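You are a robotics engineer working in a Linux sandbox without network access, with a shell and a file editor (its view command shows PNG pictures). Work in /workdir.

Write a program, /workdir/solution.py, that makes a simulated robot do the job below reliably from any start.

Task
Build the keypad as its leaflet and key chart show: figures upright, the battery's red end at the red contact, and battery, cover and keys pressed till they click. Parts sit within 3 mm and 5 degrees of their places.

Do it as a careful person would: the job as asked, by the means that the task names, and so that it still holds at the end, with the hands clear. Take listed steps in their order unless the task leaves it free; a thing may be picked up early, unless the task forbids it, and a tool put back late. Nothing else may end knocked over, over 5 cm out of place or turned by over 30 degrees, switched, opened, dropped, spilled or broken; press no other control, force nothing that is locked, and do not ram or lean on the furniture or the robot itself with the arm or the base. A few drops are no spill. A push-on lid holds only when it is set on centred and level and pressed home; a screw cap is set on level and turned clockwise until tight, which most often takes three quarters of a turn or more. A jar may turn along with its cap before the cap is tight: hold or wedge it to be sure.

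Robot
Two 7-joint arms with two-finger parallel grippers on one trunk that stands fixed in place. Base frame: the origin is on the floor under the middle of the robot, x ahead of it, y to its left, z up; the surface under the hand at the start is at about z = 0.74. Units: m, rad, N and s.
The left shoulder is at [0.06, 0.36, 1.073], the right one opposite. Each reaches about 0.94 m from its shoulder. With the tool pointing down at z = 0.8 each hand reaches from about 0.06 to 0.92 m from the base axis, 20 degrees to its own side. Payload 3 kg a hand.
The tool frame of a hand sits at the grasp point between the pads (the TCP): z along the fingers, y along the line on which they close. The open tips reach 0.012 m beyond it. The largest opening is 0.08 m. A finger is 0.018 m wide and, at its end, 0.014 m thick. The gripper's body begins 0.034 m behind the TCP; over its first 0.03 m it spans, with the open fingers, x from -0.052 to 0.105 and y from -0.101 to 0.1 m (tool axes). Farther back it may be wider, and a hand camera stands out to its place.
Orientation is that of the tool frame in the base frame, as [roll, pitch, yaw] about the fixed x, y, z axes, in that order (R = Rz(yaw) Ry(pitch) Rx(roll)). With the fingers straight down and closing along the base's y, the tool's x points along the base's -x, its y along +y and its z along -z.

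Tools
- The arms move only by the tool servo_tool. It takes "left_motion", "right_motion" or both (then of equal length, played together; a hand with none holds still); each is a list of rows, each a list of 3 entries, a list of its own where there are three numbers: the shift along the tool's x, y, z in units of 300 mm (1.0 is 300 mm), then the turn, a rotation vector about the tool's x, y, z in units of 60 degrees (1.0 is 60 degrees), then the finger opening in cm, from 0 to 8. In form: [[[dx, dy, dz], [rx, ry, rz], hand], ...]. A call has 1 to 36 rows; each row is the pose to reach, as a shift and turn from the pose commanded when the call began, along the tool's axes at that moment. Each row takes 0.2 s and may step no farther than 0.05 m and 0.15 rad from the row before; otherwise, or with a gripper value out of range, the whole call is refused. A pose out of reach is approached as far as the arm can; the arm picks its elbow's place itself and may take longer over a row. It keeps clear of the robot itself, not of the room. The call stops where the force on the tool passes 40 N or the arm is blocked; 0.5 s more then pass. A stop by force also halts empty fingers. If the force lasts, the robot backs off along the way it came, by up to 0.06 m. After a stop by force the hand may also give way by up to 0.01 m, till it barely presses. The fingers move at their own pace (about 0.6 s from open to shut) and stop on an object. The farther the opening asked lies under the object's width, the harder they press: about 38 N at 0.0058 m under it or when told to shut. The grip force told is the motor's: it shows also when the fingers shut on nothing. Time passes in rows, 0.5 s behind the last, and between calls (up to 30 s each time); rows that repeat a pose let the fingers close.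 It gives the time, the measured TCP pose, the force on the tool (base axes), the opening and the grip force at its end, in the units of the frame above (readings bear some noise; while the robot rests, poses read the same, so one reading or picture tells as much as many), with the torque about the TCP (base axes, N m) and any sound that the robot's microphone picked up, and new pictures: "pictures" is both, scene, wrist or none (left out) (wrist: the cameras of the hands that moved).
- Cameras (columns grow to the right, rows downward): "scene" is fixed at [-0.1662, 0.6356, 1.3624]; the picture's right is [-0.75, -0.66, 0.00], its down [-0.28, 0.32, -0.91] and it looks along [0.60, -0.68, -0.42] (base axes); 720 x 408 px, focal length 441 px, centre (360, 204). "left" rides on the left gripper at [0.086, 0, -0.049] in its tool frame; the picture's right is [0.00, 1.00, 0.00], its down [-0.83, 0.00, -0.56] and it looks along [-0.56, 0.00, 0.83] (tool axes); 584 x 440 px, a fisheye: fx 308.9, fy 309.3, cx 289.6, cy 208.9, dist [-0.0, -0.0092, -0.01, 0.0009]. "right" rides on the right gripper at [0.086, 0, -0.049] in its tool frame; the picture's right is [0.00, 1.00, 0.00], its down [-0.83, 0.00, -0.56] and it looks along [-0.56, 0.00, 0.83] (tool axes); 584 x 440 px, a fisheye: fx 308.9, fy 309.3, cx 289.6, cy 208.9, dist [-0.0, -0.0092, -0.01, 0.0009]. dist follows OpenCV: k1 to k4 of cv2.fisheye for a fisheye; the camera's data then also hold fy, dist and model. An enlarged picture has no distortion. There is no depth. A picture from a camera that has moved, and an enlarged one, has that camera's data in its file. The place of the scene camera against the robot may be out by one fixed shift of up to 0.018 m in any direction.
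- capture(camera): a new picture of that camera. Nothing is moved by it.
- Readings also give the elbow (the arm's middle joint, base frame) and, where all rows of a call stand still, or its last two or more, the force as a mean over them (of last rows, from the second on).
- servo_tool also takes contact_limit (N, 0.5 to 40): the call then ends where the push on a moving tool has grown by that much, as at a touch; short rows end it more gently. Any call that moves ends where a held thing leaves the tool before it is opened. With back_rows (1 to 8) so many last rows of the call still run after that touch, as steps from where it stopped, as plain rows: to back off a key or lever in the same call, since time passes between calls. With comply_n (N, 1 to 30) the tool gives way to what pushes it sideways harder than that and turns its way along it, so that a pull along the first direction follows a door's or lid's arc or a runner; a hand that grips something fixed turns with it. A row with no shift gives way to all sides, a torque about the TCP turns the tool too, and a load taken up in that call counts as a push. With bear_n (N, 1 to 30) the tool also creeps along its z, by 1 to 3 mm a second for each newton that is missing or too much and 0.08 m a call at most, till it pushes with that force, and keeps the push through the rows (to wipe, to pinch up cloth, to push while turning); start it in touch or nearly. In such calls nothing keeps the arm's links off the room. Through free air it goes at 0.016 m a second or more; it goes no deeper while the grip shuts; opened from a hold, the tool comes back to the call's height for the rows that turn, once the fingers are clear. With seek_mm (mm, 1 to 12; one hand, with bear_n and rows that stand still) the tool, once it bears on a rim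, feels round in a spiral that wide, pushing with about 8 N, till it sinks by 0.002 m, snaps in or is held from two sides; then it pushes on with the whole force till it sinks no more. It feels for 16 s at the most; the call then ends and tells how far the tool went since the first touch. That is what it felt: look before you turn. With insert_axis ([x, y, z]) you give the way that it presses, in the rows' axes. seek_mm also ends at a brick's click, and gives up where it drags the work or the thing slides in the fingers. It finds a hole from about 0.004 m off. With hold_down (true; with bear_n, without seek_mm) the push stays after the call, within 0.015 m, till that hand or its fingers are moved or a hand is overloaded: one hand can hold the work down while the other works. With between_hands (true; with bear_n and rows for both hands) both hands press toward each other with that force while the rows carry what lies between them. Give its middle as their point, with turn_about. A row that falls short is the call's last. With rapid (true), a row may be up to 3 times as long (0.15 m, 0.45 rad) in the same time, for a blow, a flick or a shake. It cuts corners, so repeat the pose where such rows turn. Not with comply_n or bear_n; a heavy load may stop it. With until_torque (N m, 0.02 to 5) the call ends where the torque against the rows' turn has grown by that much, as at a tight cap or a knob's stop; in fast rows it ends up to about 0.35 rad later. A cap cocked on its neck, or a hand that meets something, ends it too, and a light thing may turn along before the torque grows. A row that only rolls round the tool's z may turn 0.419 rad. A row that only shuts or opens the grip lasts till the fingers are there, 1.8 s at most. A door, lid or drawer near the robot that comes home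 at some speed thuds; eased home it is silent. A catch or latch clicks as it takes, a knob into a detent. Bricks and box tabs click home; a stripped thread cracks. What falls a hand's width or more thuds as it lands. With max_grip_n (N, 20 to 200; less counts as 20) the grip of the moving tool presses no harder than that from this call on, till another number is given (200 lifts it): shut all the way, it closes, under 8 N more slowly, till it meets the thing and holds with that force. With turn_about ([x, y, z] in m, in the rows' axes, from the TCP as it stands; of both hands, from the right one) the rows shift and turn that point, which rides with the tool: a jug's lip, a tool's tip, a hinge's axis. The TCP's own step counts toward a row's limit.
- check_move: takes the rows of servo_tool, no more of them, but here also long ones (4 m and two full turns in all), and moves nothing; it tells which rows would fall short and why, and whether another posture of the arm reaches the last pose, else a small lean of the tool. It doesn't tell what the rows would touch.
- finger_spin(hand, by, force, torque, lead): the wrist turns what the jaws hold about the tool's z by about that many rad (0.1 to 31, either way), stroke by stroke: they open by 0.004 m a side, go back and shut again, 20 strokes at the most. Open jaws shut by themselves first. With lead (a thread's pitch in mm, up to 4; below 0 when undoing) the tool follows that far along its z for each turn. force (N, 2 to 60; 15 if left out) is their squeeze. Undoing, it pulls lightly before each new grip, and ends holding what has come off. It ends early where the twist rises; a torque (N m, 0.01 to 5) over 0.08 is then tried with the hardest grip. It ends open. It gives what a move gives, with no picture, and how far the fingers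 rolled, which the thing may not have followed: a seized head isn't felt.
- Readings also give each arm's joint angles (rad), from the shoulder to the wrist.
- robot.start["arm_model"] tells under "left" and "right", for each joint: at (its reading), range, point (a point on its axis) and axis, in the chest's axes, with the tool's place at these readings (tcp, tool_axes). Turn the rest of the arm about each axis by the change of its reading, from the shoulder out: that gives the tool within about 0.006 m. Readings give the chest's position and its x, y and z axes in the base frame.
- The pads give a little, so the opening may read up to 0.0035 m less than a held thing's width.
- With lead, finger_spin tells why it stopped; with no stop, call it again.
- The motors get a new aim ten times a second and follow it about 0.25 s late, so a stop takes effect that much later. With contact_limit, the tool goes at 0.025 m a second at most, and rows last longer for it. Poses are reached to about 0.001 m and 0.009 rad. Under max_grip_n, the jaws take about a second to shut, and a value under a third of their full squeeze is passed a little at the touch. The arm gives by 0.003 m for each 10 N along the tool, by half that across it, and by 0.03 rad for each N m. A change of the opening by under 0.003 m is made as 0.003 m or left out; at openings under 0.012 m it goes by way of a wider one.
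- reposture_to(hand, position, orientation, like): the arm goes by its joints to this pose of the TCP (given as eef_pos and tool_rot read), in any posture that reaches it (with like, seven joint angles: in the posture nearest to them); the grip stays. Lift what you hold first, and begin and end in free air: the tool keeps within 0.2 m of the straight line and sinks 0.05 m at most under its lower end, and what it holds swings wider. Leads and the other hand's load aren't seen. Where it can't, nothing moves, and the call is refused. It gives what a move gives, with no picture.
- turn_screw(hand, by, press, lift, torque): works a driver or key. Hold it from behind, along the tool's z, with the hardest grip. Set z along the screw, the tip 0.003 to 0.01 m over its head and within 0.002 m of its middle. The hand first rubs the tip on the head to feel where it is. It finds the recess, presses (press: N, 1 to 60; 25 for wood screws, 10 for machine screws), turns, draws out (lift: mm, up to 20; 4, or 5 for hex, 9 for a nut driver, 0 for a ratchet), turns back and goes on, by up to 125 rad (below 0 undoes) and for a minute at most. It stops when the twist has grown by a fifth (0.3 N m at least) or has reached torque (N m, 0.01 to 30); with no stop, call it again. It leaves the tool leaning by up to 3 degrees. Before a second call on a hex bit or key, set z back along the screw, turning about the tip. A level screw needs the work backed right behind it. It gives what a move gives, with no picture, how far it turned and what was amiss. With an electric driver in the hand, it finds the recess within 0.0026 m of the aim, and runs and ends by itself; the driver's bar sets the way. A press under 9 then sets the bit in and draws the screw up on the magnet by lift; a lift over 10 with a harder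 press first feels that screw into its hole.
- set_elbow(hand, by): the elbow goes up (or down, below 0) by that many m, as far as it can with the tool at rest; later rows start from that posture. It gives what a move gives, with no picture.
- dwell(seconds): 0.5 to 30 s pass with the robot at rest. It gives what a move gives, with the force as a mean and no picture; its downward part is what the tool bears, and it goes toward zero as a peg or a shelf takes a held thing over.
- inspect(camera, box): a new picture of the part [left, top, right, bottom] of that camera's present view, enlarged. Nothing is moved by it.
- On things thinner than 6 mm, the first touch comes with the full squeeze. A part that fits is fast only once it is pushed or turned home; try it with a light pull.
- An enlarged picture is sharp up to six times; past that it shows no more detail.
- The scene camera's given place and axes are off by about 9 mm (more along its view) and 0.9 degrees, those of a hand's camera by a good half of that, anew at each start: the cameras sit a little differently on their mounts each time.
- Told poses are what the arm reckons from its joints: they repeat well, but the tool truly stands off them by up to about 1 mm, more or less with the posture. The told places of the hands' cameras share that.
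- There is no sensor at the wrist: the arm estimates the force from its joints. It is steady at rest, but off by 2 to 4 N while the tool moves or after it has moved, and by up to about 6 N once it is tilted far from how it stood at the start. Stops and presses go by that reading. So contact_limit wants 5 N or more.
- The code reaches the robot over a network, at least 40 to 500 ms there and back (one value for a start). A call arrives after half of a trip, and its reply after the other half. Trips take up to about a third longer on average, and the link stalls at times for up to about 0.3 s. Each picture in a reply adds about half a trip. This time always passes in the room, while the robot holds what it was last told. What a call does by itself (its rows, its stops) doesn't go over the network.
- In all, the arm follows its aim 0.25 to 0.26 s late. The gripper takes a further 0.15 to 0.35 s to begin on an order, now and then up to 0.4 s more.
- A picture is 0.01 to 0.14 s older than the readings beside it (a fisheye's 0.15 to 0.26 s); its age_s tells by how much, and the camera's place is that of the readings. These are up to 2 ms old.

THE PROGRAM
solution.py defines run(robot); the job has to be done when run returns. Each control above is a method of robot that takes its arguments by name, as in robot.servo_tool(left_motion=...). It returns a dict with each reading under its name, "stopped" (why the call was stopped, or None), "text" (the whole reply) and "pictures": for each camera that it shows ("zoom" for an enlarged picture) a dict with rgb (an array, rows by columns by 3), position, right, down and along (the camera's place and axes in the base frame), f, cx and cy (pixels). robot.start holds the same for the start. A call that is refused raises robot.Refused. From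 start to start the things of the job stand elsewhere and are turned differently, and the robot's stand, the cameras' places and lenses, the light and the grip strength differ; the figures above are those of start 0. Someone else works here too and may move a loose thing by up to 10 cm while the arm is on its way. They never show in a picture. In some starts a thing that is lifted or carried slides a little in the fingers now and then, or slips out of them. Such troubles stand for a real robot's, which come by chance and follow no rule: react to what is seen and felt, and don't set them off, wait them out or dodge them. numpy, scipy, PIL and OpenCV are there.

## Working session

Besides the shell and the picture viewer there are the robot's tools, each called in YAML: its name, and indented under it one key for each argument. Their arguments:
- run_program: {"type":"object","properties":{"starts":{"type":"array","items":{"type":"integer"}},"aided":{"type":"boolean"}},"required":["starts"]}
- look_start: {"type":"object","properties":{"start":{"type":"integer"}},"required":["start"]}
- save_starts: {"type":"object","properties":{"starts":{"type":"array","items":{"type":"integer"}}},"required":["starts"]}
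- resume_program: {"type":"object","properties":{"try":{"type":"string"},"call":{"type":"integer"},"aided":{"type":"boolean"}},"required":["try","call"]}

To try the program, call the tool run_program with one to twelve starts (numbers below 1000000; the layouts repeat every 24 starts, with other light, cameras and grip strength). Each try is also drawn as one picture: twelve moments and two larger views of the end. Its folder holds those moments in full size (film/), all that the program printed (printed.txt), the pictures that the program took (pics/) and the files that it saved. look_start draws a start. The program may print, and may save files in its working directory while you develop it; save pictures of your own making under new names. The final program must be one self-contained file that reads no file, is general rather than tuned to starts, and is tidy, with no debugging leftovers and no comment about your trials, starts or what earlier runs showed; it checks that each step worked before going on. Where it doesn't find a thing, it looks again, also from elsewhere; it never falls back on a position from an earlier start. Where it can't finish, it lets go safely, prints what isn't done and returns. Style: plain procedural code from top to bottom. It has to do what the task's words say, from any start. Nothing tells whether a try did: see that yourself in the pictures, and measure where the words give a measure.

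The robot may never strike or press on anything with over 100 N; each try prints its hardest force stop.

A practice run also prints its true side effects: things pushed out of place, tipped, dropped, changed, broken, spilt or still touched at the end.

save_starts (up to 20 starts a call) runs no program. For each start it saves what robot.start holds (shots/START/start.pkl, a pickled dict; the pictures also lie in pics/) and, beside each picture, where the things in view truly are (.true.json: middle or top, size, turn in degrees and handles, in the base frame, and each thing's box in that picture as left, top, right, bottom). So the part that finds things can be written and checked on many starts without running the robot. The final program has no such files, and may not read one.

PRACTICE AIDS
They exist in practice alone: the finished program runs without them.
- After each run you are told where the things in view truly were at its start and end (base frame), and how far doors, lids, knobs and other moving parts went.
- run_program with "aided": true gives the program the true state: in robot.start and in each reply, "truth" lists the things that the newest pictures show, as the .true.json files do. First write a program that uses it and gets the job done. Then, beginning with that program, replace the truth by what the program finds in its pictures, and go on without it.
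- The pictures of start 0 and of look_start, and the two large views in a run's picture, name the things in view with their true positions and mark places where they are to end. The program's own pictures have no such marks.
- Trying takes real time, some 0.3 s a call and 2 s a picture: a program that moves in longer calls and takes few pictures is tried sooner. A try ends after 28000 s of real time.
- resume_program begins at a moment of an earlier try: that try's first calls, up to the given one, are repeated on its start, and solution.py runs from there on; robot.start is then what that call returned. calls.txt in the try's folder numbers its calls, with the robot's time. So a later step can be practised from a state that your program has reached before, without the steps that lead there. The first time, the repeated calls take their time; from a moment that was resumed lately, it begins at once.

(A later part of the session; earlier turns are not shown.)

```bash
cd /workdir; cat src/p2*.py src/p3*.py
```

```text
# ------------------------------------------------------------------------------ what is known now

HANDS = ('left', 'right')
SIDE = dict(left=1, right=-1)
OTHER = dict(left='right', right='left')
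MAP = (300, -750, 1000, 1500)   # the plan of the bench: its corner (x, y) and its size
TALLEST = 55                    # no loose thing stands higher over the mat, so only lower moves need to feel their way

link = {}       # the robot, its newest readings and the state of the work
jaws = {}       # the opening that each hand was told
mount = {}      # each hand camera's pose in its tool frame
tint = {}       # the mat's colour as each hand camera shows it
bench = {}      # the mat's height and outline, and what stands on and around it
where = {}      # the pose of every part that lies somewhere
held = {}       # for a hand that carries a part: its name and the tool's pose in its frame
built = []      # the parts that are home
clicked = set()  # the parts that were heard to click


class Trouble(Exception):
    """A step did not go as planned."""


def call(control, **arguments):
    try:
        reply = getattr(link['robot'], control)(**arguments)
    except link['robot'].Refused as refusal:
        raise Trouble(f'{control} was refused: {refusal}') from refusal
    if any(line.startswith('heard') and ('snap' in line or 'click' in line) for line in reply['text'].splitlines()):
        clicked.add(link['fitting'])
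    if 'left_eef_pos' in reply:
        link['readings'] = reply
    return reply


def tool(hand):
    pose = shift(*1000 * np.array(link['readings'][hand + '_eef_pos']))
    pose[:3, :3] = Rotation.from_euler('xyz', link['readings'][hand + '_tool_rot']).as_matrix()
    return pose


def opening(hand):
    return 1000 * link['readings'][hand + '_opening']


def lying():
    """The poses of all parts, those in a hand included."""
    return {**where, **{name: tool(hand) @ inv(grip) for hand, (name, grip) in held.items()}}


def seat(name):
    base, pose = SEATS[name]
    return where[base] @ pose


def on_seat(name, height):
    """Whether a part lies square over its seat, no higher than this."""
    points = corners(SHAPES[kind(name)]['bounds']) * (1, 1, 0)
    off = carry(where[name], points) - carry(seat(name), points)
    return norm(off[:, :2], axis=1).max() < 2.5 and off[:, 2].max() < height


def within(name, pose, places, margin):
    """Which places of the plan lie in the outline of a part in this pose, widened by the margin."""
    return (abs((places - pose[:2, 3]) @ pose[:2, :2]) < SHAPES[kind(name)]['bounds'][1:4:2] + margin).all(axis=-1)


def fallen(name, pose):
    """The pose in which a part comes to rest on the mat when it is let go like this, and the angle that it tips by."""
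    axis = abs(pose[2, :3]).argmax() if kind(name) == 'key' else 2
    up = pose[:3, axis] * (np.sign(pose[2, axis]) if kind(name) == 'key' else 1)
    angle = np.arccos(np.clip(up[2], -1, 1))
    pose = nudged(pose, np.r_[0, 0, 0, angle * unit(np.cross(up, (0, 0, 1)))])
    return shift(z=bench['level'] - bottom(name, pose)) @ pose, angle


def note_pose(name, pose):
    """Keeps a part's new pose; what is built moves with the case and the cover."""
    if name in built and name in where and name != 'board':
        step = pose @ inv(where[name])
        where.update({member: step @ where[member] for member in built})
    where[name] = pose


# ----------------------------------------------------------------------------------- moving a hand

def reaching(hand, pose):
    """The way from the shoulder to the wrist, and the arm's stretch."""
    wrist = pose[:3, 3] - 207 * pose[:3, 2] - link['chest'] - (60, 360 * SIDE[hand], 0)
    along = wrist @ pose[:3, 2]
    return wrist, np.hypot(along, norm(wrist - along * pose[:3, 2]) - 88)


def yaw_of(hand, pose):
    """The tool's yaw, counted within the wrist's range, and how far that is from mid-range."""
    wrist = reaching(hand, pose)[0]
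    middle = np.arctan2(wrist[1], wrist[0]) - SIDE[hand] * PI / 4
    twist = wrap(np.arctan2(-pose[1, 0] - pose[0, 1], pose[1, 1] - pose[0, 0]) - middle)
    return middle + twist, twist


def strain(hand, pose):
    """The cost of holding a pose with the elbow up; infinite where the arm cannot."""
    wrist, stretch = reaching(hand, pose)
    if stretch > 716:
        return np.inf
    pitch = np.arctan2(-wrist[2], norm(wrist[:2]) - 88) + np.arccos((stretch + 47500 / stretch) / 786) + 0.21
    ahead = unit(wrist[:2])
    sideways = ahead[0] * pose[1, 2] - ahead[1] * pose[0, 2]
    bend = np.arctan2(-pose[2, 2], ahead @ pose[:2, 2]) - pitch
    twist = abs(yaw_of(hand, pose)[1]) + 0.5 * abs(sideways)
    if twist > 2.8:
        return np.inf
    return max(0, stretch - 695) / 40 + max(0, twist - 2.2) + max(0, 0.4 - bend) * (1 + 4 * abs(sideways))


def sweep(hand, poses, step):
    """Poses along straight lines through the given ones, the wrist turning within its range."""
    path = []
    for start, end in zip(poses, poses[1:]):
        ends = []
        for pose in (start, end):
            yaw = yaw_of(hand, pose)[0]
            ends.append(np.r_[pose[:3, 3], turn_of(turn(z=-yaw) @ pose @ DOWN), yaw])
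        change = ends[1] - ends[0]
        count = int(max(norm(change[:3]) / step, (norm(change[3:6]) + abs(change[6])) / 0.13)) + 1
        for k in range(1, count + 1):
            now = ends[0] + change * k / count
            path.append(shift(*now[:3]) @ turn(z=now[6]) @ turn(*now[3:6]) @ DOWN)
    return path


def move(hand, *poses, step=42, rest=0, **options):
    """Moves through the poses. Tells whether the hand got there."""
    path = sweep(hand, [tool(hand), *poses], step)
    path += path[-1:] * rest
    for first in range(0, len(path), 22):
        steps = [inv(tool(hand)) @ pose for pose in path[first:first + 22]]
        rows = [[(s[:3, 3] / 300).tolist(), (turn_of(s) * 3 / PI).tolist(), float(jaws[hand]) / 10] for s in steps]
        stopped = call('servo_tool', **{hand + '_motion': rows}, **options)['stopped']
        if hand in held and (opening(hand) < 9 or 'left the tool' in (stopped or '')):
            raise Trouble(f'{held.pop(hand)[0]} slipped out of the {hand} hand')
        if stopped or not near(tool(hand), path[first + len(rows) - 1], 6, 0.03):
            return False
    return True


def feel(hand, pose, force=10, step=5):
    """A slow move that ends at a touch. Tells whether the hand got there untouched."""
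    return move(hand, pose, step=step, contact_limit=force)


def settle(hand, pose):
    """Makes up for what a move has left over."""
    for _ in range(3):
        if not near(tool(hand), pose, 0.4, 0.008):
            move(hand, pose, step=8, rest=1)


def set_jaws(hand, width):
    jaws[hand] = width
    call('servo_tool', **{hand + '_motion': [[[0, 0, 0], [0, 0, 0], float(width) / 10]]}, max_grip_n=30)


def cells(points):
    """The rows and columns of points in the plan of the bench."""
    index = np.clip(np.rint(points[..., :2] - MAP[:2]).astype(int), 0, np.array(MAP[2:]) - 1)
    return index[..., 0], index[..., 1]


def disc(radius):
    return cv2.getStructuringElement(cv2.MORPH_ELLIPSE, (2 * int(radius) + 1,) * 2)


def top_of(pose, box, x, y):
    """The height of a box's top over these places of the plan; zero beside the box."""
    lows, tops = [], []
    for (per_x, per_y, per_z, rest), faces in zip(inv(pose), np.reshape(box, (3, 2)) + (-0.5, 0.5)):
        first, second = ((face - rest - per_x * x - per_y * y) / (per_z or 1e-9) for face in faces)
        lows.append(np.minimum(first, second))
        tops.append(np.maximum(first, second))
    top = np.min(tops, axis=0)
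    return (top - 0.5) * (top > np.max(lows, axis=0))


def relief(margin, parts, low=np.inf):
    """The heights of the bench with these parts, widened by the margin. Beside the mat it may be as deep as low."""
    heights = np.full(MAP[2:], min(bench['level'], low), np.float32)
    for pose, boxes in [bench['mat'], *bench['rests'], *bodies(parts)]:
        for box in boxes:
            window = tuple(slice(index.min(), index.max() + 1) for index in cells(carry(pose, corners(box))))
            rows, columns = np.ogrid[window]
            heights[window] = np.maximum(heights[window], top_of(pose, box, MAP[0] + rows, MAP[1] + columns))
    return cv2.dilate(np.maximum(heights, bench['clutter']), disc(margin))


def airspace(hand, margin):
    """The heights above which this hand may move fast."""
    others = {name: pose for name, pose in lying().items() if hand not in held or name != held[hand][0]}
    return np.maximum(relief(margin, others), bench['level'] + TALLEST)


def headroom(pose, points, heights):
    """How far the points could sink from this pose before they touch."""
    points = carry(pose, points)
    return (points[:, 2] - heights[cells(points)]).min()


def bulk(hand):
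    """Points all over the hand and its load, in the tool frame."""
    if hand not in held:
        return np.vstack([hand_skin(opening(hand)), hand_skin(jaws[hand])])
    name, grip = held[hand]
    return np.vstack([hand_skin(opening(hand)), carry(inv(grip), SHAPES[kind(name)]['skin'])])


def arm_points(hand, pose):
    """Points all over the hand, its load and its forearm, with the tool in this pose and the elbow up."""
    wrist, way = carry(pose, (0, 0, -207)), reaching(hand, pose)[0]
    to_elbow = (0, 0, np.sqrt(max(0, 327 ** 2 - (0.42 * norm(way)) ** 2))) - 0.58 * way
    forearm = shift(*wrist) @ turn(z=np.arctan2(to_elbow[1], to_elbow[0])) @ turn(y=-np.arcsin(unit(to_elbow)[2]))
    return np.vstack([carry(pose, bulk(hand)[::7]), carry(pose, WRIST_SKIN), carry(forearm, FOREARM_SKIN)])


def crowding(hand, poses):
    """In how many of these poses the arm comes close to the other one."""
    other = KDTree(arm_points(OTHER[hand], tool(OTHER[hand])))
    return sum(other.query(arm_points(hand, pose), distance_upper_bound=40)[0].min() < np.inf for pose in poses)


def hover(hand, pose):
    """The pose raised into free air."""
    return shift(z=max(0, 10 - headroom(pose, bulk(hand), airspace(hand, 9)))) @ pose


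def lift(hand):
    """Raises the hand straight up into free air."""
    for _ in range(4):
        goal = hover(hand, tool(hand))
        if near(tool(hand), goal, 4, 1):
            return
        move(hand, goal, step=12)
    raise Trouble(f'the {hand} hand could not rise')


def at_height(pose, z):
    return shift(z=max(0, z - pose[2, 3])) @ pose


def raise_elbow(hand):
    """Sets the elbow upright again, since it drifts sideways as the wrist turns to and fro."""
    across = unit(np.cross((0, 0, 1), reaching(hand, tool(hand))[0]))
    if abs((1000 * np.array(link['readings'][hand + '_elbow']) - carry(tool(hand), (0, 0, -207))) @ across) > 80:
        call('set_elbow', hand=hand, by=0.3)


def travel(hand, goal, slack=6):
    """Goes to a pose by the lowest clear way: straight, or up, across and down, if need be by the bench's front."""
    lift(hand)
    start, points, heights = tool(hand), bulk(hand), airspace(hand, 9)
    ways = []
    for detour, rise in product((False, True), (0, 10, 20, 40, 60, 90, 130, 180, 250)):
        level = min(start[2, 3], goal[2, 3]) + rise
        way = [at_height(start, level), at_height(goal, level)]
        if detour:
            way[1:1] = [nudged(end, np.r_[600 - end[0, 3], 150 * SIDE[hand] - end[1, 3], 0, 0, 0, 0]) for end in way]
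        path = sweep(hand, way, 12)
        room = min(headroom(pose, points, heights) for pose in way[:1] + path)
        if room > 0 and max(reaching(hand, pose)[1] for pose in path) < 720:
            ways.append((crowding(hand, sweep(hand, [start, *way, goal], 25)), -min(room, 5), way))
            if ways[-1][:2] == (0, -5):
                break
    if not ways:
        raise Trouble(f'no clear way for the {hand} hand')
    move(hand, *min(ways, key=lambda option: option[:2])[2], goal, step=28 if hand in held else 42, rest=2)
    arrived = near(tool(hand), goal, slack, slack / 200)
    raise_elbow(hand)
    if not arrived:
        raise Trouble(f'the {hand} hand did not get where it was sent')


def park(hand):
    home = shift(430, 440 * SIDE[hand], 1060) @ DOWN
    if not near(tool(hand), home, 30, 4):
        travel(hand, home, 30)


# ---------------------------------------------------------------------------------------- seeing

# How far a fit may stray from its guess: in x, y and z, and in turn about them.
KNOWN = np.array([20, 20, 1.5, 0.02, 0.02, 0.5])
LOOSE = np.array([20, 20, 8, 0.3, 0.3, 0.5])
SEATED = np.array([0.5, 0.5, 4, 0.01, 0.01, 0.03])
IN_HAND = np.array([0.3, 0.6, 0.5, 0.02, 0.03, 0.02])     # along the tool's axes

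# The share of its edges that a fit must find, and the share that ends the search for a better one, lying and in a hand.
SURE = dict(case=0.5, board=0.45, battery=0.35, cover=0.45, key=0.5)
CLEAR = dict(case=0.82, board=0.7, battery=0.7, cover=0.66, key=0.8)
FIRM = dict(board=0.67, battery=0.6, cover=0.85, key=0.58)


def camera(view):
    return view['tool'] @ mount[view['hand']]


def pixels(view, points):
    """Where points given in the camera's frame lie in the picture."""
    return view['f'] * points[..., :2] / np.maximum(points[..., 2:], 1) + view['centre']


def project(view, pose, points):
    """Where points given in the frame of this pose lie in the picture."""
    return pixels(view, carry(inv(camera(view)) @ pose, points))


def sample(image, places):
    places = places.astype(np.float32)
    return cv2.remap(image, places[..., 0], places[..., 1], cv2.INTER_LINEAR, borderMode=cv2.BORDER_REPLICATE)


def zoom(hand, points):
    """An enlarged picture of these points from the hand's camera."""
    lens = link['lens'][hand]
    seen = carry(inv(tool(hand) @ mount[hand]), points)
    places = lens['f'] * np.arctan2(norm(seen[:, :2], axis=1), seen[:, 2])[:, None] * unit(seen[:, :2])
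    size = np.array(lens['rgb'].shape[1::-1]) - 1
    places = np.clip(places + (lens['cx'], lens['cy']), 0, size)
    half = np.clip(np.ptp(places, axis=0).max(), 90, size.min() - 10) / 2
    middle = np.clip((places.min(axis=0) + places.max(axis=0)) / 2, half, size - half)
    picture = call('inspect', camera=hand, box=[int(v) for v in (*middle - half, *middle + half)])['pictures']['zoom']
    return dict(hand=hand, tool=tool(hand), opening=opening(hand), rgb=picture['rgb'], f=picture['f'], blurred={},
                centre=np.array([picture['cx'], picture['cy']]) - 0.5,
                hands=[(tool(h), hand_boxes(opening(h))[:-4 if h == hand else None]) for h in HANDS])


def blurred(view, level):
    if level not in view['blurred']:
        view['blurred'][level] = cv2.GaussianBlur(np.sqrt(view['rgb'] / np.float32(255)), (0, 0), 0.8 * 2 ** level)
    return view['blurred'][level]


def solids(things):
    """Pairs of a pose and its boxes, as arrays with a row for each box."""
    return (np.concatenate([np.tile(inv(pose), (len(boxes), 1, 1)) for pose, boxes in things]),
            np.concatenate([boxes for _, boxes in things]))


def blocked(points, eye, screens):
    """For each box and point, whether the box hides the point from the eye."""
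    frames, boxes = screens
    start = points @ frames[:, :3, :3].transpose(0, 2, 1) + frames[:, None, :3, 3]
    way = (frames[:, :3, :3] @ eye + frames[:, :3, 3])[:, None] - start + 1e-9
    first, second = (boxes[:, None, ::2] - start) / way, (boxes[:, None, 1::2] - start) / way
    enter, leave = np.minimum(first, second).max(axis=2), np.maximum(first, second).min(axis=2)
    return (leave > np.maximum(enter, 0)) & (enter < 1)


def screens_for(view, points, names):
    """The boxes of the hands and of the other parts that stand between the camera and these points."""
    others = [(pose, SHAPES[kind(name)]['cores'] + (name in KEYS) * np.array([-1, 1] * 3))
              for name, pose in lying().items() if name not in names]
    frames, boxes = solids(view['hands'] + others)
    matter = blocked(points, camera(view)[:3, 3], (frames, boxes)).any(axis=1)
    return frames[matter], boxes[matter]


def trace(view, form, pose, reach, screens=None):
    """Seeks the shape's visible edges in the picture, up to reach from where this pose puts them.

    Gives the edge points, for each the normal of the plane through the camera in which it was found, and its weight.
    """
    lens = camera(view)
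    edges, eye = form['edges'], carry(inv(pose), lens[:3, 3])
    toward = unit(eye - edges[:, :3])
    a, b = (toward * edges[:, 6:9]).sum(axis=1), (toward * edges[:, 9:12]).sum(axis=1)
    shows = (a * b < 0) | (np.minimum(a, b) > 0.15) & (edges[:, 13] > 0)
    edges, a, b = edges[shows], a[shows, None], b[shows, None]
    outward = np.where(a * b < 0, abs(b) * edges[:, 6:9] + abs(a) * edges[:, 9:12], edges[:, 6:9] + edges[:, 9:12])
    points = edges[:, :3] + edges[:, 12:13] * unit(outward)
    relative = inv(lens) @ pose
    seen = carry(relative, points)
    places = pixels(view, seen)
    shows = (seen[:, 2] > 20) & (places.min(axis=1) > 4) & (places < np.array(view['rgb'].shape[1::-1]) - 5).all(axis=1)
    shows &= ~blocked(points, eye, (np.eye(4)[None], form['cores'])).any(axis=0)
    if screens is not None:
        shows &= ~blocked(carry(pose, points), lens[:3, 3], screens).any(axis=0)
    if not shows.any():
        return np.zeros((0, 3)), np.zeros((0, 3)), np.zeros(0)
    points, seen, places = points[shows], seen[shows], places[shows]
    along = unit(pixels(view, seen + 0.1 * edges[shows, 3:6] @ relative[:3, :3].T) - places)
    across = along[:, ::-1] * (1, -1)
    pitch = max(0.4, reach * view['f'] / np.median(seen[:, 2]) / 8)
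    steps = np.arange(-10, 11)
    line = places[:, None] + pitch * steps[:, None] * across[:, None]
    image = blurred(view, int(np.clip(np.log2(pitch) + 0.5, 0, 3)))
    profile = sum(sample(image, line + k * max(1.5, pitch) * along[:, None]) for k in (-1, 0, 1)) / 3
    slope = norm(profile[:, 2:] - profile[:, :-2], axis=2) / min(1, pitch)
    peaks = slope[:, 1:-1] * (slope[:, 1:-1] >= np.maximum(slope[:, :-2], slope[:, 2:]))
    best = (peaks * np.exp(-(steps[2:-2] / 8) ** 2)).argmax(axis=1)
    before, top, after = (slope[np.arange(len(best)), best + k] for k in range(3))
    fine = np.clip(0.5 * (before - after) / np.minimum(before - 2 * top + after, -1e-9), -0.5, 0.5)
    found = places + (pitch * (steps[best + 2] + fine))[:, None] * across
    planes = unit(np.c_[across, -((found - view['centre']) * across).sum(axis=1) / view['f']])
    return points, planes, np.clip(peaks[np.arange(len(best)), best] / 0.045 - 0.15, 0, 1)


def pulls(view, pose, traced):
    """How far each traced point is off, and how that changes with a step of the part and of the camera."""
    points, planes, weights = traced
    lens = camera(view)
    seen, normals = carry(inv(lens) @ pose, points), planes @ lens[:3, :3].T
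    by_part = np.c_[normals, np.cross(points @ pose[:3, :3].T, normals)]
    return (seen * planes).sum(axis=1), weights, by_part, -np.c_[planes, np.cross(seen, planes)]


def correction(errors, weights, slopes, scale, stiffness, strayed):
    """One robust least-squares step, held back toward the first guess."""
    weighted = slopes.T * weights / (1 + (errors / scale) ** 2) / (2 * scale) ** 2
    return -np.linalg.solve(weighted @ slopes + stiffness, weighted @ errors + stiffness @ strayed)


def fit(views, form, guess, pose, reaches, stiffness, screens):
    """Draws the pose onto the edges in the views. Gives it with the share of its edges that were found there."""
    grain = max(0.22, 0.6 * min(norm(camera(view)[:3, 3] - guess[:3, 3]) / view['f'] for view in views))
    for reach in reaches:
        traced = [trace(view, form, pose, reach * grain, screen) for view, screen in zip(views, screens)]
        for share in (0.5, 0.25, 0.2):
            rows = [pulls(view, pose, edges) for view, edges in zip(views, traced)]
            errors, weights, slopes, _ = (np.concatenate(column) for column in zip(*rows))
            step = correction(errors, weights, slopes, share * reach * grain, stiffness, offset(guess, pose))
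            pose, errors = nudged(pose, step), errors + slopes @ step
    return pose, (weights * np.exp(-(errors / (grain * max(1, reach / 4))) ** 2)).sum() / max(len(errors), 20)


def best_fit(views, form, guesses, slack, names, axes=np.eye(4), reach=20):
    """The best pose of a shape, which stands for the named parts, from several guesses. The slack is along the axes."""
    frame = np.kron(np.eye(2), axes[:3, :3])
    stiffness = frame @ np.diag(slack ** -2.0) @ frame.T
    around = carry(guesses[0], np.vstack([form['skin'][::3], 1.5 * form['skin'][::3]]))
    screens = [screens_for(view, around, names) for view in views]
    reaches = reach, reach * 0.6, min(reach, 7)
    rough = [(*fit(views, form, guess, guess, reaches, stiffness, screens), guess) for guess in guesses]
    rough.sort(key=lambda result: -result[1])
    fine = [fit(views, form, guess, pose, (5, 4, 3, 3), stiffness, screens) for pose, _, guess in rough[:4]]
    return max(fine, key=lambda result: result[1])


def scattered(pose, spread, yaws=(0,), rings=1):
    """Guesses around a pose, the pose itself first."""
    steps = spread * np.array(sorted(range(-rings, rings + 1), key=abs))
    return [nudged(pose, np.array([x, y, 0, 0, 0, yaw])) for yaw, x, y in product(yaws, steps, steps)]


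def with_riders(name):
    """The shape of a part together with the small parts that are home on it, and the names of them all."""
    riders = [rider for rider in built if rider not in BIG and SEATS[rider][0] == name]
    form = dict(SHAPES[kind(name)])
    for rider in riders:
        place, other = SEATS[rider][1][:3, 3], SHAPES[kind(rider)]
        form['edges'] = np.vstack([form['edges'], other['edges'][::2] + np.r_[place, np.zeros(11)]])
        form['cores'] = np.vstack([form['cores'], other['cores'] + np.repeat(place, 2)])
    return form, [name] + riders


def outline(name, margin=6):
    return carry(lying()[name], corners(SHAPES[kind(name)]['bounds'], margin))


def measure(view, name, slack, guesses=None):
    """Fits a lying part anew, seeking more widely if it is not clearly at the guesses. Tells whether it was there."""
    (form, names), fits = with_riders(name), []
    for starts, reach in ((guesses or [where[name]], 7), (guesses or scattered(where[name], 3), 18)):
        if not fits or fits[0][1] < CLEAR[kind(name)]:
            fits.append(best_fit([view], form, starts, slack, names, reach=reach))
    pose, score = max(fits, key=lambda result: result[1])
    if score > SURE[kind(name)]:
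        note_pose(name, pose)
    return score > SURE[kind(name)]


def viewpoints(hands, target, distance, yaw, lean, names):
    """Hands and poses from which their cameras see the target (a point or many), the nearest to what is asked first."""
    things = bodies({name: pose for name, pose in lying().items() if name not in names}, 'cores')
    screens = solids(things + [(tool(hand), hand_boxes(opening(hand))) for hand in held] + [bench['mat']])
    points, options = target if target.ndim > 1 else target + corners((-9, 9, -9, 9, 2, 8)), []
    target, sight = np.atleast_2d(target).mean(axis=0), distance * unit(np.array([0, -0.15, 1]))
    for hand in hands:
        wanted = yaw_of(hand, tool(hand))[0] if yaw is None else yaw
        change = 0.4 * (tool(hand)[0, 3] < tool(OTHER[hand])[0, 3])
        for swing, tip, back in product(np.arange(-12, 12) * PI / 12, (0, 0.2, -0.2, 0.4, -0.4), (1, 1.2, 1.45)):
            attitude = turn(z=wanted + swing) @ turn(y=-lean - tip) @ DOWN
            pose = shift(*target - carry(attitude @ mount[hand], back * sight)) @ attitude
            cost = abs(swing) * (0.3 if yaw is None else 1) + 1.5 * (abs(tip) + back) + 2 * strain(hand, pose) + change
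            if cost < np.inf and names:
                cost += 4 * blocked(points, (pose @ mount[hand])[:3, 3], screens).any(axis=0).mean()
            options.append((cost, hand, pose))
    return [(hand, pose) for cost, hand, pose in sorted(options, key=lambda option: option[0]) if cost < np.inf]


def look_from(hands, target, distance, yaw=None, lean=0, names=()):
    """Takes one of the hands to a viewpoint onto the named parts, with the other out of the way. Tells which hand."""
    heights = np.maximum(relief(20, lying()), bench['level'] + TALLEST)
    for hand, pose in viewpoints(hands, target, distance, yaw, lean, names):
        if headroom(pose, hand_skin(80), heights) > 10 and not (OTHER[hand] in held and crowding(hand, [pose])):
            if OTHER[hand] not in held:
                park(OTHER[hand])
            travel(hand, pose, 50)
            return hand
    raise Trouble('no place to look from')


def calibrate(hand, name):
    """Finds how the hand's camera really sits, from views all round a part and from the fingers in them."""
    form, first, views, traced = SHAPES[name], mount[hand], [], []
    fingers = corners((-9, 9, -45, 45, -5, 12))
    for yaw, lean, width in ((0, 0.2, 80), (0.8, -0.3, 30), (0, -0.35, 55), (-0.9, 0.15, 80), (-2, -0.1, 20)):
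        jaws[hand] = width
        look_from([hand], where[name][:3, 3], 215, SIDE[hand] * yaw, lean)
        view = zoom(hand, np.vstack([outline(name, 0), carry(tool(hand), fingers)]))
        guesses = scattered(where[name], 5, (0,) if views else (0, PI), 2)
        pose, score = best_fit([view], form, guesses, LOOSE * (1, 1, 1, 0.1, 0.1, 1), [name], reach=16)
        if score < SURE[name]:
            raise Trouble(f'the {name} is not where it was seen')
        where[name] = where[name] if views else pose
        views.append(view)
        traced.append(trace(view, form, pose, 1, screens_for(view, carry(pose, form['skin']), [name])))
        for scale in (8, 4, 2, 1, 0.5, 0.3):
            adjust_mount(hand, name, first, views, traced, [], scale)
    for reach in (2.5, 1.5, 1, 0.8):
        tips = [trace(view, finger_shape(view['opening']), view['tool'], reach) for view in views]
        for _ in range(3):
            misfit = adjust_mount(hand, name, first, views, traced, tips, reach / 3)
    if misfit > 0.5:
        mount[hand] = first
        raise Trouble(f'the views of the {name} do not agree')
    link['calibrated'].append(hand)


def adjust_mount(hand, name, first, views, traced, tips, scale):
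    """One joint step for the camera's mount and the part's pose. Gives the misfit of the worst view."""
    rows = [pulls(view, where[name], edges) for view, edges in zip(views, traced)]
    for view, edges in zip(views, tips):
        errors, weights, by_part, by_camera = pulls(view, view['tool'], edges)
        rows.append((errors, 4 * weights, 0 * by_part, by_camera))
    errors, weights, by_part, by_camera = (np.concatenate(column) for column in zip(*rows))
    strayed = np.r_[np.zeros(6), offset(np.eye(4), inv(first) @ mount[hand])]
    stiffness = np.diag(np.array([50, 50, 50, 1, 1, 1, 2, 2, 2, 0.01, 0.01, 0.01]) ** -2.0)
    step = correction(errors, weights, np.c_[by_part, by_camera], scale, stiffness, strayed)
    where[name] = nudged(where[name], step[:6])
    mount[hand] = mount[hand] @ nudged(np.eye(4), step[6:])
    return max(np.median(abs(row[0])) for row in rows[:len(views)])
```

```bash
cd /workdir; cat src/p4*.py
```

```text
# ---------------------------------------------------------------------------- finding the parts

# Colours relative to the mat's: log green, log red over green, log blue over green.
COLOURS = dict(mat=(-0.1, 0, 0), board=(-0.15, -0.57, -0.35), slate=(-0.5, 0.23, 0.19), cream=(0.45, 0.3, 0),
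               white=(0.45, 0.29, 0.095), pink=(0, 0.68, 0.16), mint=(0.4, -0.13, -0.06), red=(-0.55, 1.25, 0),
               tan=(0.1, 0.8, -0.55), blue=(-0.1, -0.35, 0.7))

# For each big part: its colours, the heights over the mat at which it may rest, and the height of the face that shows.
LOOKS = dict(case=(['cream', 'white'], [0], 22), board=(['board'], [6], 2), cover=(['slate'], [0, 30], 9))

# A coarser plan of the bench, onto which the views are laid.
CELL = 2
GRID = np.dstack(np.meshgrid(MAP[0] + np.arange(0, MAP[2], CELL), MAP[1] + np.arange(0, MAP[3], CELL), indexing='ij'))


def tones(view):
    logs = np.log(cv2.GaussianBlur(view['rgb'].astype(np.float32), (0, 0), 1) + 2)
    return np.dstack([logs[..., 1], logs[..., 0] - logs[..., 1], logs[..., 2] - logs[..., 1]])


def coloured(view, *colours):
    """The pixels that are of one of these colours."""
    if 'colours' not in view:
        relative = (tones(view) - tint[view['hand']]).astype(np.float32)
        distances = [norm((relative - tone) * (0.2, 1, 1), axis=2) for tone in COLOURS.values()]
        view['colours'] = np.argmin(distances, axis=0)
    return np.isin(view['colours'], [list(COLOURS).index(colour) for colour in colours])


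def covered(view, things):
    """The pixels that these things take up."""
    mask, blend = np.zeros(view['rgb'].shape[:2], np.uint8), np.linspace(0, 0.5, 6)[:, None, None, None]
    for pose, boxes in things:
        for box in boxes:
            ends = carry(inv(camera(view)) @ pose, corners(box))
            points = (ends * blend + ends[:, None] * (1 - blend)).reshape(-1, 3)
            if points[:, 2].max() > 10:
                cv2.fillConvexPoly(mask, cv2.convexHull(np.int32(pixels(view, points[points[:, 2] > 10]))), 1)
    return cv2.dilate(mask, disc(3)) > 0


def flatten(view, image, z):
    """An image of the view laid out on the plan at this height; zero where the view does not reach."""
    lens = np.float32(inv(camera(view)) @ shift(z=z))
    places = np.float32(pixels(view, np.float32(GRID) @ lens[:3, :2].T + lens[:3, 3]))
    return cv2.remap(np.float32(image), places, None, cv2.INTER_LINEAR)


def share(views, masks, z):
    """For each cell of the plan, the share of the views onto it in which it lies in the mask."""
    hits = sum(flatten(view, mask & view['open'], z) for view, mask in zip(views, masks))
    return hits / np.maximum(sum(flatten(view, view['open'], z) for view in views), 2)


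def leave_out(views, names, more=()):
    """Marks in each view what neither the hands, nor these parts, nor any more things take up."""
    for view in views:
        view['open'] = ~covered(view, [*view['hands'], *more, *bodies({name: where[name] for name in names})])


def survey(swing):
    """Wide views of the bench from both hands."""
    views = []
    for hand in HANDS:
        jaws[hand], target = 80, np.array([740, 200 * SIDE[hand], bench['level']])
        for yaw in (1.3, 0, -1.5, -2.8):
            look_from([hand], target, 420, (yaw + swing) * SIDE[hand])
            views.append(zoom(hand, carry(shift(*target), corners((-400, 400, -400, 400, 0, 0)))))
        if hand not in tint:
            learn_camera(hand, views[-4:])
    return views


def learn_camera(hand, views):
    """A first measure of the camera's mount, from the fingers, and the mat's colour as this camera shows it."""
    guesses = [shift(*step) for step in product((0, -5, 5, -10, 10, -15, 15), repeat=3)]
    still = [dict(view, tool=np.eye(4), hands=[(shift(z=-500), np.zeros((1, 6)))]) for view in views]
    pose, _ = best_fit(still, finger_shape(views[0]['opening']), guesses, np.repeat([20, 0.002], 3), list(where))
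    mount[hand] = inv(pose) @ mount[hand]
    middle = (abs(GRID - (720, 0)) < (150, 250)).all(axis=2)
    samples = np.vstack([flatten(view, tones(view), bench['level'])[middle] for view in views])
    samples = samples[samples[:, 0] > 2]
    tone = np.median(samples[samples[:, 1] < np.median(samples[:, 1])], axis=0)
    for _ in range(3):
        tone = np.median(samples[norm((samples - tone)[:, 1:], axis=1) < 0.08], axis=0)
    tint[hand] = tone


def rough_pose(views, name):
    """Where a big part is, either way round: the best rectangle of its colours. Of the case only the walls count."""
    colours, rests, face = LOOKS[name]
    if name == 'cover' and name in built:
        colours, rests = ['slate', 'cream', 'white', 'pink', 'mint'], [30]
    around, best = 2 * CELL * np.dstack(np.mgrid[-30:31, -30:31]), (-np.inf, None)
    in_view = np.uint8((abs(GRID[::2, ::2] - (720, 0)) < (230, 500)).all(axis=2))
    for rest in rests:
        plan = share(views, [coloured(view, *colours) for view in views], bench['level'] + rest + face)
        plan = cv2.resize(plan, None, fx=0.5, fy=0.5, interpolation=cv2.INTER_AREA)
        for yaw in np.arange(-18, 18) * PI / 36:
            outside = (abs(around @ turn(z=yaw)[:2, :2]) - SHAPES[name]['bounds'][1:4:2]).max(axis=2)
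            inner, rim = (outside < 0) & (outside > (-10 if name == 'case' else -99)), (outside > 4) & (outside < 20)
            _, score, _, (j, i) = cv2.minMaxLoc(cv2.filter2D(plan, -1, inner / inner.sum() - rim / rim.sum()), in_view)
            if score > best[0]:
                best = score, shift(*GRID[2 * i, 2 * j] + 1, bench['level'] + rest) @ turn(z=yaw)
    return best[1]


def map_bench(views):
    """Outlines the mat, and gives heights to all that is no known part: the leaning cards behind, the heaps beside."""
    level = bench['level']
    leave_out(views, where)
    labels, _ = ndimage.label(share(views, [coloured(view, 'mat') for view in views], level) > 0.6)
    sizes = np.bincount(labels.ravel())
    middle, size, angle = cv2.minAreaRect(np.float32(GRID[(labels > 0) & (sizes[labels] > 1000)]))
    pose = shift(*middle, level) @ turn(z=np.radians(angle))
    bench['mat'] = pose, np.array([[-size[0] / 2, size[0] / 2, -size[1] / 2, size[1] / 2, -1, 0]])
    on_mat = (abs((GRID - middle) @ pose[:2, :2]) < np.array(size) / 2).all(axis=2)
    x, outside = GRID[..., 0], CELL * ndimage.distance_transform_edt(~on_mat)
    front, behind = x < x[on_mat].min(), x > x[on_mat].max() - 10
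    other = np.where(on_mat, share(views, [~coloured(view, 'mat') for view in views], level + 1) - 0.1,
                     share(views, [~coloured(view, 'cream', 'mat') for view in views], level - 2)) * ~front
    wide = cv2.morphologyEx(np.uint8((other > 0.45) | behind), cv2.MORPH_OPEN, disc(32 / CELL))
    foot = np.percentile(x[wide.argmax(axis=0), 0][on_mat.any(axis=0)], 30)
    beside = (cv2.dilate(np.maximum.accumulate(wide), disc(25 / CELL)) > 0) & (outside > 9)
    depth = CELL * ndimage.distance_transform_edt(beside)
    heights = np.select([beside, ndimage.binary_opening(other > 0.7, np.ones((2, 2)))],
                        [np.clip(35 + 0.8 * depth, 42, 110), 4], -level)
    heights = np.where(x > foot - 4, np.maximum(heights, np.minimum(10 + 1.8 * (x - foot), 300)), heights)
    bench['clutter'] = np.kron(level + heights, np.ones((CELL, CELL))).astype(np.float32)
    bench['zone'] = (heights < 10) & (outside < 120) & ~front


def blots(views, masks, z, zone, least):
    """The places in a zone of the plan where the masks show key-sized blots at this height, the clearest first."""
    plan = share(views, masks, z)
    plan = cv2.GaussianBlur(plan, (0, 0), 5 / CELL) - cv2.GaussianBlur(plan, (0, 0), 14 / CELL)
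    tops = (plan > least) & (plan == cv2.dilate(plan, disc(8 / CELL))) & zone
    return [np.r_[place, z] for place in GRID[tops][np.argsort(-plan[tops])]]


def find_spots(views):
    """Where keys and the battery's red end may lie: on the mat, beside it (keys show by shading) or on a big part."""
    leave_out(views, [name for name in where if name in built or name in BIG])
    pose, box = bench['mat']
    masks, red = [], [coloured(view, 'red') for view in views]
    for view in views:
        shade, light = np.uint8(40 * tones(view)[..., 0]), coloured(view, 'cream', 'white')
        beside = (cv2.erode(np.uint8(light), disc(3)) > 0) & ~covered(view, [(pose, box + (-2, 2, -2, 2, -9, 0))])
        marked = np.uint8(beside & (cv2.absdiff(shade, cv2.medianBlur(shade, 31)) > 3))
        masks.append(coloured(view, 'pink', 'mint') | light & covered(view, [(pose, box + (8, -8, 8, -8, 0, 0))])
                     | (cv2.morphologyEx(marked, cv2.MORPH_CLOSE, disc(5)) > 0))
    keys = blots(views, masks, bench['level'] + 7.4, bench['zone'], 0.12)[:28]
    reds = blots(views, red, bench['level'] + 7, bench['zone'], 0.1)
    layers = [('cover', 22, [])]
    if 'cover' not in built:
        walls, display = (where['case'], SHAPES['case']['boxes'][1:]), (where['board'], SHAPES['board']['boxes'][1:2])
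        layers += [('board', 9, [walls, display]), ('board', 28, [walls])]
    for name, rise, pale in layers:
        leave_out(views, [key for key in built if key in KEYS], pale)
        z, zone = where[name][2, 3] + rise, within(name, where[name], GRID, 0)
        reds += blots(views, red, z, zone, 0.1)
        for colours, least in ((('cream', 'pink', 'mint'), 0.3), (('cream', 'white', 'pink', 'mint'), 0.45)):
            spots = blots(views, [coloured(view, *colours) for view in views], z, zone, least)
            keys = keys + spots if rise > 23 else spots + keys     # the display's pale top gives false spots
    return keys, reds


def read_figure(views, pose):
    """The figure on a key, the key's pose by it, and how well it matches."""
    x, y = 0.65 * np.mgrid[11.5:-12:-1, 11.5:-12:-1]
    best = (0, None, pose)
    for view, flip in product(views, [np.eye(4), turn(x=PI), turn(y=PI), turn(z=PI)]):
        if unit(carry(inv(pose @ flip), camera(view)[:3, 3]))[2] < 0.3:
            continue
        face = sample(blurred(view, 1), project(view, pose @ flip, np.dstack([x, y, 7.37 + 0 * x]))).mean(axis=2)
        ink = cv2.GaussianBlur(cv2.morphologyEx(face, cv2.MORPH_BLACKHAT, disc(3)), (0, 0), 0.6)
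        for name, dots in FIGURES.items():
            figure = np.unpackbits(np.frombuffer(bytes.fromhex(dots), np.uint8)).reshape(24, 16)
            figure = cv2.GaussianBlur(np.pad(np.float32(figure), ((0, 0), (4, 4))), (0, 0), 0.7)
            match = unit(ink.ravel() - ink.mean()) @ unit(figure.ravel() - figure.mean())
            best = max(best, (match, name, pose @ flip), key=lambda option: option[0])
    return best[1:] if best[0] > 0.78 else (None, pose)


def close_view(spot, size, yaw, hands=HANDS):
    hand = look_from(hands, spot, 165, yaw, names=['?'])
    return zoom(hand, carry(shift(*spot), corners((-size, size, -size, size, 0, 0))))


def examine_key(spot):
    """Measures and reads a key near a spot: in one view if it stands upright on the mat, else from all round."""
    form, yaws = SHAPES['key'], np.arange(8) * PI / 8
    views = [close_view(spot, 28, None)]
    pose, _ = best_fit(views, form, scattered(shift(*spot), 4, yaws), KNOWN, ['?'])
    pose, score = best_fit(views, form, [pose], LOOSE, ['?'], reach=7)
    name, pose = read_figure(views, pose)
    if name and score > 0.7 and pose[2, 2] > 0.995 and abs(pose[2, 3] - 7.4 - bench['level']) < 2:
        return name, pose
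    sides = [np.eye(4), turn(x=PI / 2), turn(y=PI / 2)]
    guesses = [guess for side in sides for guess in scattered(shift(*spot) @ side, 6, yaws, 2)]
    pose, score = best_fit(views, form, guesses, LOOSE, ['?'])
    if score < 0.4 and spot[2] < bench['level'] + 12:
        return None, None
    eye, yaw = camera(views[0])[:3, 3], yaw_of(views[0]['hand'], views[0]['tool'])[0]
    places = [eye + (place - eye) * (spot[2] + z - eye[2]) / (place[2] - eye[2])
              for place, heights in ((pose[:3, 3], (-7, -2, 3, 9)), (spot, (-3, 3))) for z in heights]
    attitudes = [turn(z=yaw) @ side for side in sides for yaw in yaws]
    attitudes += [turn(*vector) for vector in Rotation.random(120, random_state=0).as_rotvec()]
    guesses = [shift(*place) @ attitude for place in places for attitude in attitudes]
    for swing in (2.1, -2.1, 1, -1, 3.1):
        views.append(close_view(spot, 32, yaw + swing, [views[0]['hand']]))
        if len(views) > 2:
            pose, score = best_fit(views, form, guesses if len(views) < 4 else [pose], LOOSE, ['?'])
            name, pose = read_figure(views, pose)
            if name or score < 0.4:
                break
    if not name and pose[2, 2] > 0:
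        pose = pose @ turn(x=PI)
    big_parts = solids(bodies({part: where[part] for part in BIG}, 'cores'))
    buried = blocked(pose[None, :3, 3], pose[:3, 3], big_parts).any()
    return (name, pose) if name or score > SURE['key'] and not buried else (None, None)


def levelled(pose):
    """The battery's pose, rolled so that its x is level."""
    across = unit(np.cross(pose[:3, 1], (0, 0, 1)))
    return np.vstack([np.c_[across, pose[:3, 1], np.cross(across, pose[:3, 1]), pose[:3, 3]], (0, 0, 0, 1)])


def red_end_shows(views, pose):
    """Whether the battery is red at the end where this pose has it red, and not at the other."""
    ends = np.array([list(product((-4, -2, 0, 2, 4), (13 * end, 16 * end, 19 * end), (5,))) for end in (-1, 1)])
    red = sum(sample(np.float32(coloured(view, 'red')), project(view, pose, ends)).mean(axis=1) for view in views)
    return red[0] - red[1] > 0.3


def examine_battery(spot):
    """Measures the battery from two sides of its red end."""
    views = [close_view(spot, 55, None)]
    views.append(close_view(spot, 55, yaw_of(views[0]['hand'], views[0]['tool'])[0] + 1.4, [views[0]['hand']]))
    guesses = [shift(*spot) @ turn(z=yaw) @ shift(z=z) @ turn(x=tilt) @ shift(y=16)
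               for yaw in np.arange(32) * PI / 16 for z, tilt in ((0, 0), (-8, 0), (-8, 0.2), (3, -0.2))]
    pose, score = best_fit(views, SHAPES['battery'], guesses, LOOSE, ['battery'])
    return levelled(pose) if score > SURE['battery'] and red_end_shows(views, pose) else None


def leaning_pose(views, name):
    """The pose, near the rough one, in which the plate of the board or cover best fills out its colour in the views."""
    start, plate = shift(z=bench['level'] + 20 - where[name][2, 3]) @ where[name], corners(SHAPES[name]['boxes'][0])
    gains = [np.float32(coloured(view, *LOOKS[name][0]))[::2, ::2] - 0.3 for view in views]

    def misfit(step):
        total = 0
        for view, gain in zip(views, gains):
            hull = cv2.convexHull(np.int32(project(view, nudged(start, step), plate) / 2))
            total -= gain[cv2.fillConvexPoly(np.zeros(gain.shape, np.uint8), hull, 1) > 0].sum()
        return total

    limits = np.array([35, 35, 22, 0.9, 0.9, 0.35])
    best = differential_evolution(misfit, np.c_[-limits, limits], maxiter=80, tol=0, seed=0, polish=False)
    return nudged(start, best.x)


def locate_big(name):
    """Measures a big part from close by, whichever way round it lies; from three sides if it does not lie flat."""
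    hand = look_from(HANDS, where[name][:3, 3], 240, 0, names=list(where))
    views = [zoom(hand, outline(name, 15))]
    yaws = (0,) if name == 'case' and bench['rests'] else (0, PI)     # only the empty case tells its ends apart
    found = measure(views[0], name, KNOWN if name == 'case' else LOOSE, scattered(where[name], 5, yaws, 2))
    if name != 'case' and name not in clicked and not (found and where[name][2, 2] > 0.998):
        for yaw in (-1.6, 1.2):
            look_from([hand], where[name][:3, 3], 270, yaw * SIDE[hand], names=list(where))
            views.append(zoom(hand, outline(name, 30)))
        pose = leaning_pose(views, name)
        guesses = [guess for yaw in yaws for guess in scattered(pose @ turn(z=yaw), 4)]
        where[name], score = best_fit(views, SHAPES[name], guesses + [where[name]], LOOSE, [name])
        found = score > 0.35
    if not found:
        raise Trouble(f'the {name} is not to be seen')


def cover_over_case():
    return within('cover', where['cover'], carry(where['case'], SHAPES['case']['skin'])[:, :2], -8).any()


def find_big_parts(views):
    """Finds and measures the cover and, unless it lies over them, the case and the board."""
    names = []
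    leave_out(views, [])
    for name in ('cover', 'case', 'board'):
        pose = rough_pose(views, name)
        if name in where and pose[:3, 0] @ where[name][:3, 0] < 0:
            pose = pose @ turn(z=PI)
        if name not in where or not near(where[name], pose, 13, 0.15):
            note_pose(name, pose)
        names.append(name)
        if 'board' in built and cover_over_case():
            break
    map_bench(views)
    for hand in HANDS:
        if hand not in link['calibrated']:
            calibrate(hand, max(('board', 'cover'), key=lambda name: SIDE[hand] * where[name][1, 3]))
    for name in names:
        if name == 'case':
            bench['level'] = bench['level'] if bench['rests'] else where['cover'][2, 3]
            note_pose(name, fallen(name, where[name])[0])
        locate_big(name)
    bench['rests'] = bench['rests'] or [(where['board'], np.array([(-75, 75, -44, 44, -1, 0)]))]
    if 'board' in names and not on_seat('board', 3):
        del built[1:]


def take_stock(doubtful):
    """Looks over the whole bench and brings all poses up to date; the doubtful part is measured anew in any case."""
    link['surveys'] += 1
    views = survey(0.35 * ((link['surveys'] % 3) - 1))
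    find_big_parts(views)
    map_bench(views)
    keys, reds = find_spots(views)
    last_places = [pose[:2, 3] for pose in where.values()]
    for name in [name for name in where if name not in built and name not in BIG]:
        mark, spots = carry(where[name], (0, -16 * (name == 'battery'), 0)), reds if name == 'battery' else keys
        if name == doubtful or not any(norm(spot[:2] - mark[:2]) < 6 for spot in spots):
            del where[name]
    for spot in reds[:6]:
        if 'battery' not in where and (pose := examine_battery(spot)) is not None:
            where['battery'] = pose
    for spot in sorted(keys, key=lambda spot: all(norm(spot[:2] - place) > 12 for place in last_places)):
        known = [pose[:2, 3] for name, pose in where.items() if kind(name) == 'key']
        if len(known) < len(KEYS) and all(norm(spot[:2] - place[:2]) > 14 for place in known + reds[:1]):
            name, pose = examine_key(spot)
            if pose is not None and all(norm(pose[:2, 3] - place) > 10 for place in known):
                where[name if name and name not in built else f'unread key at {spot}'] = pose
    bench['level'] = np.median([bottom(name, pose) for name, pose in where.items() if name not in built[1:]])
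    map_bench(views)
```

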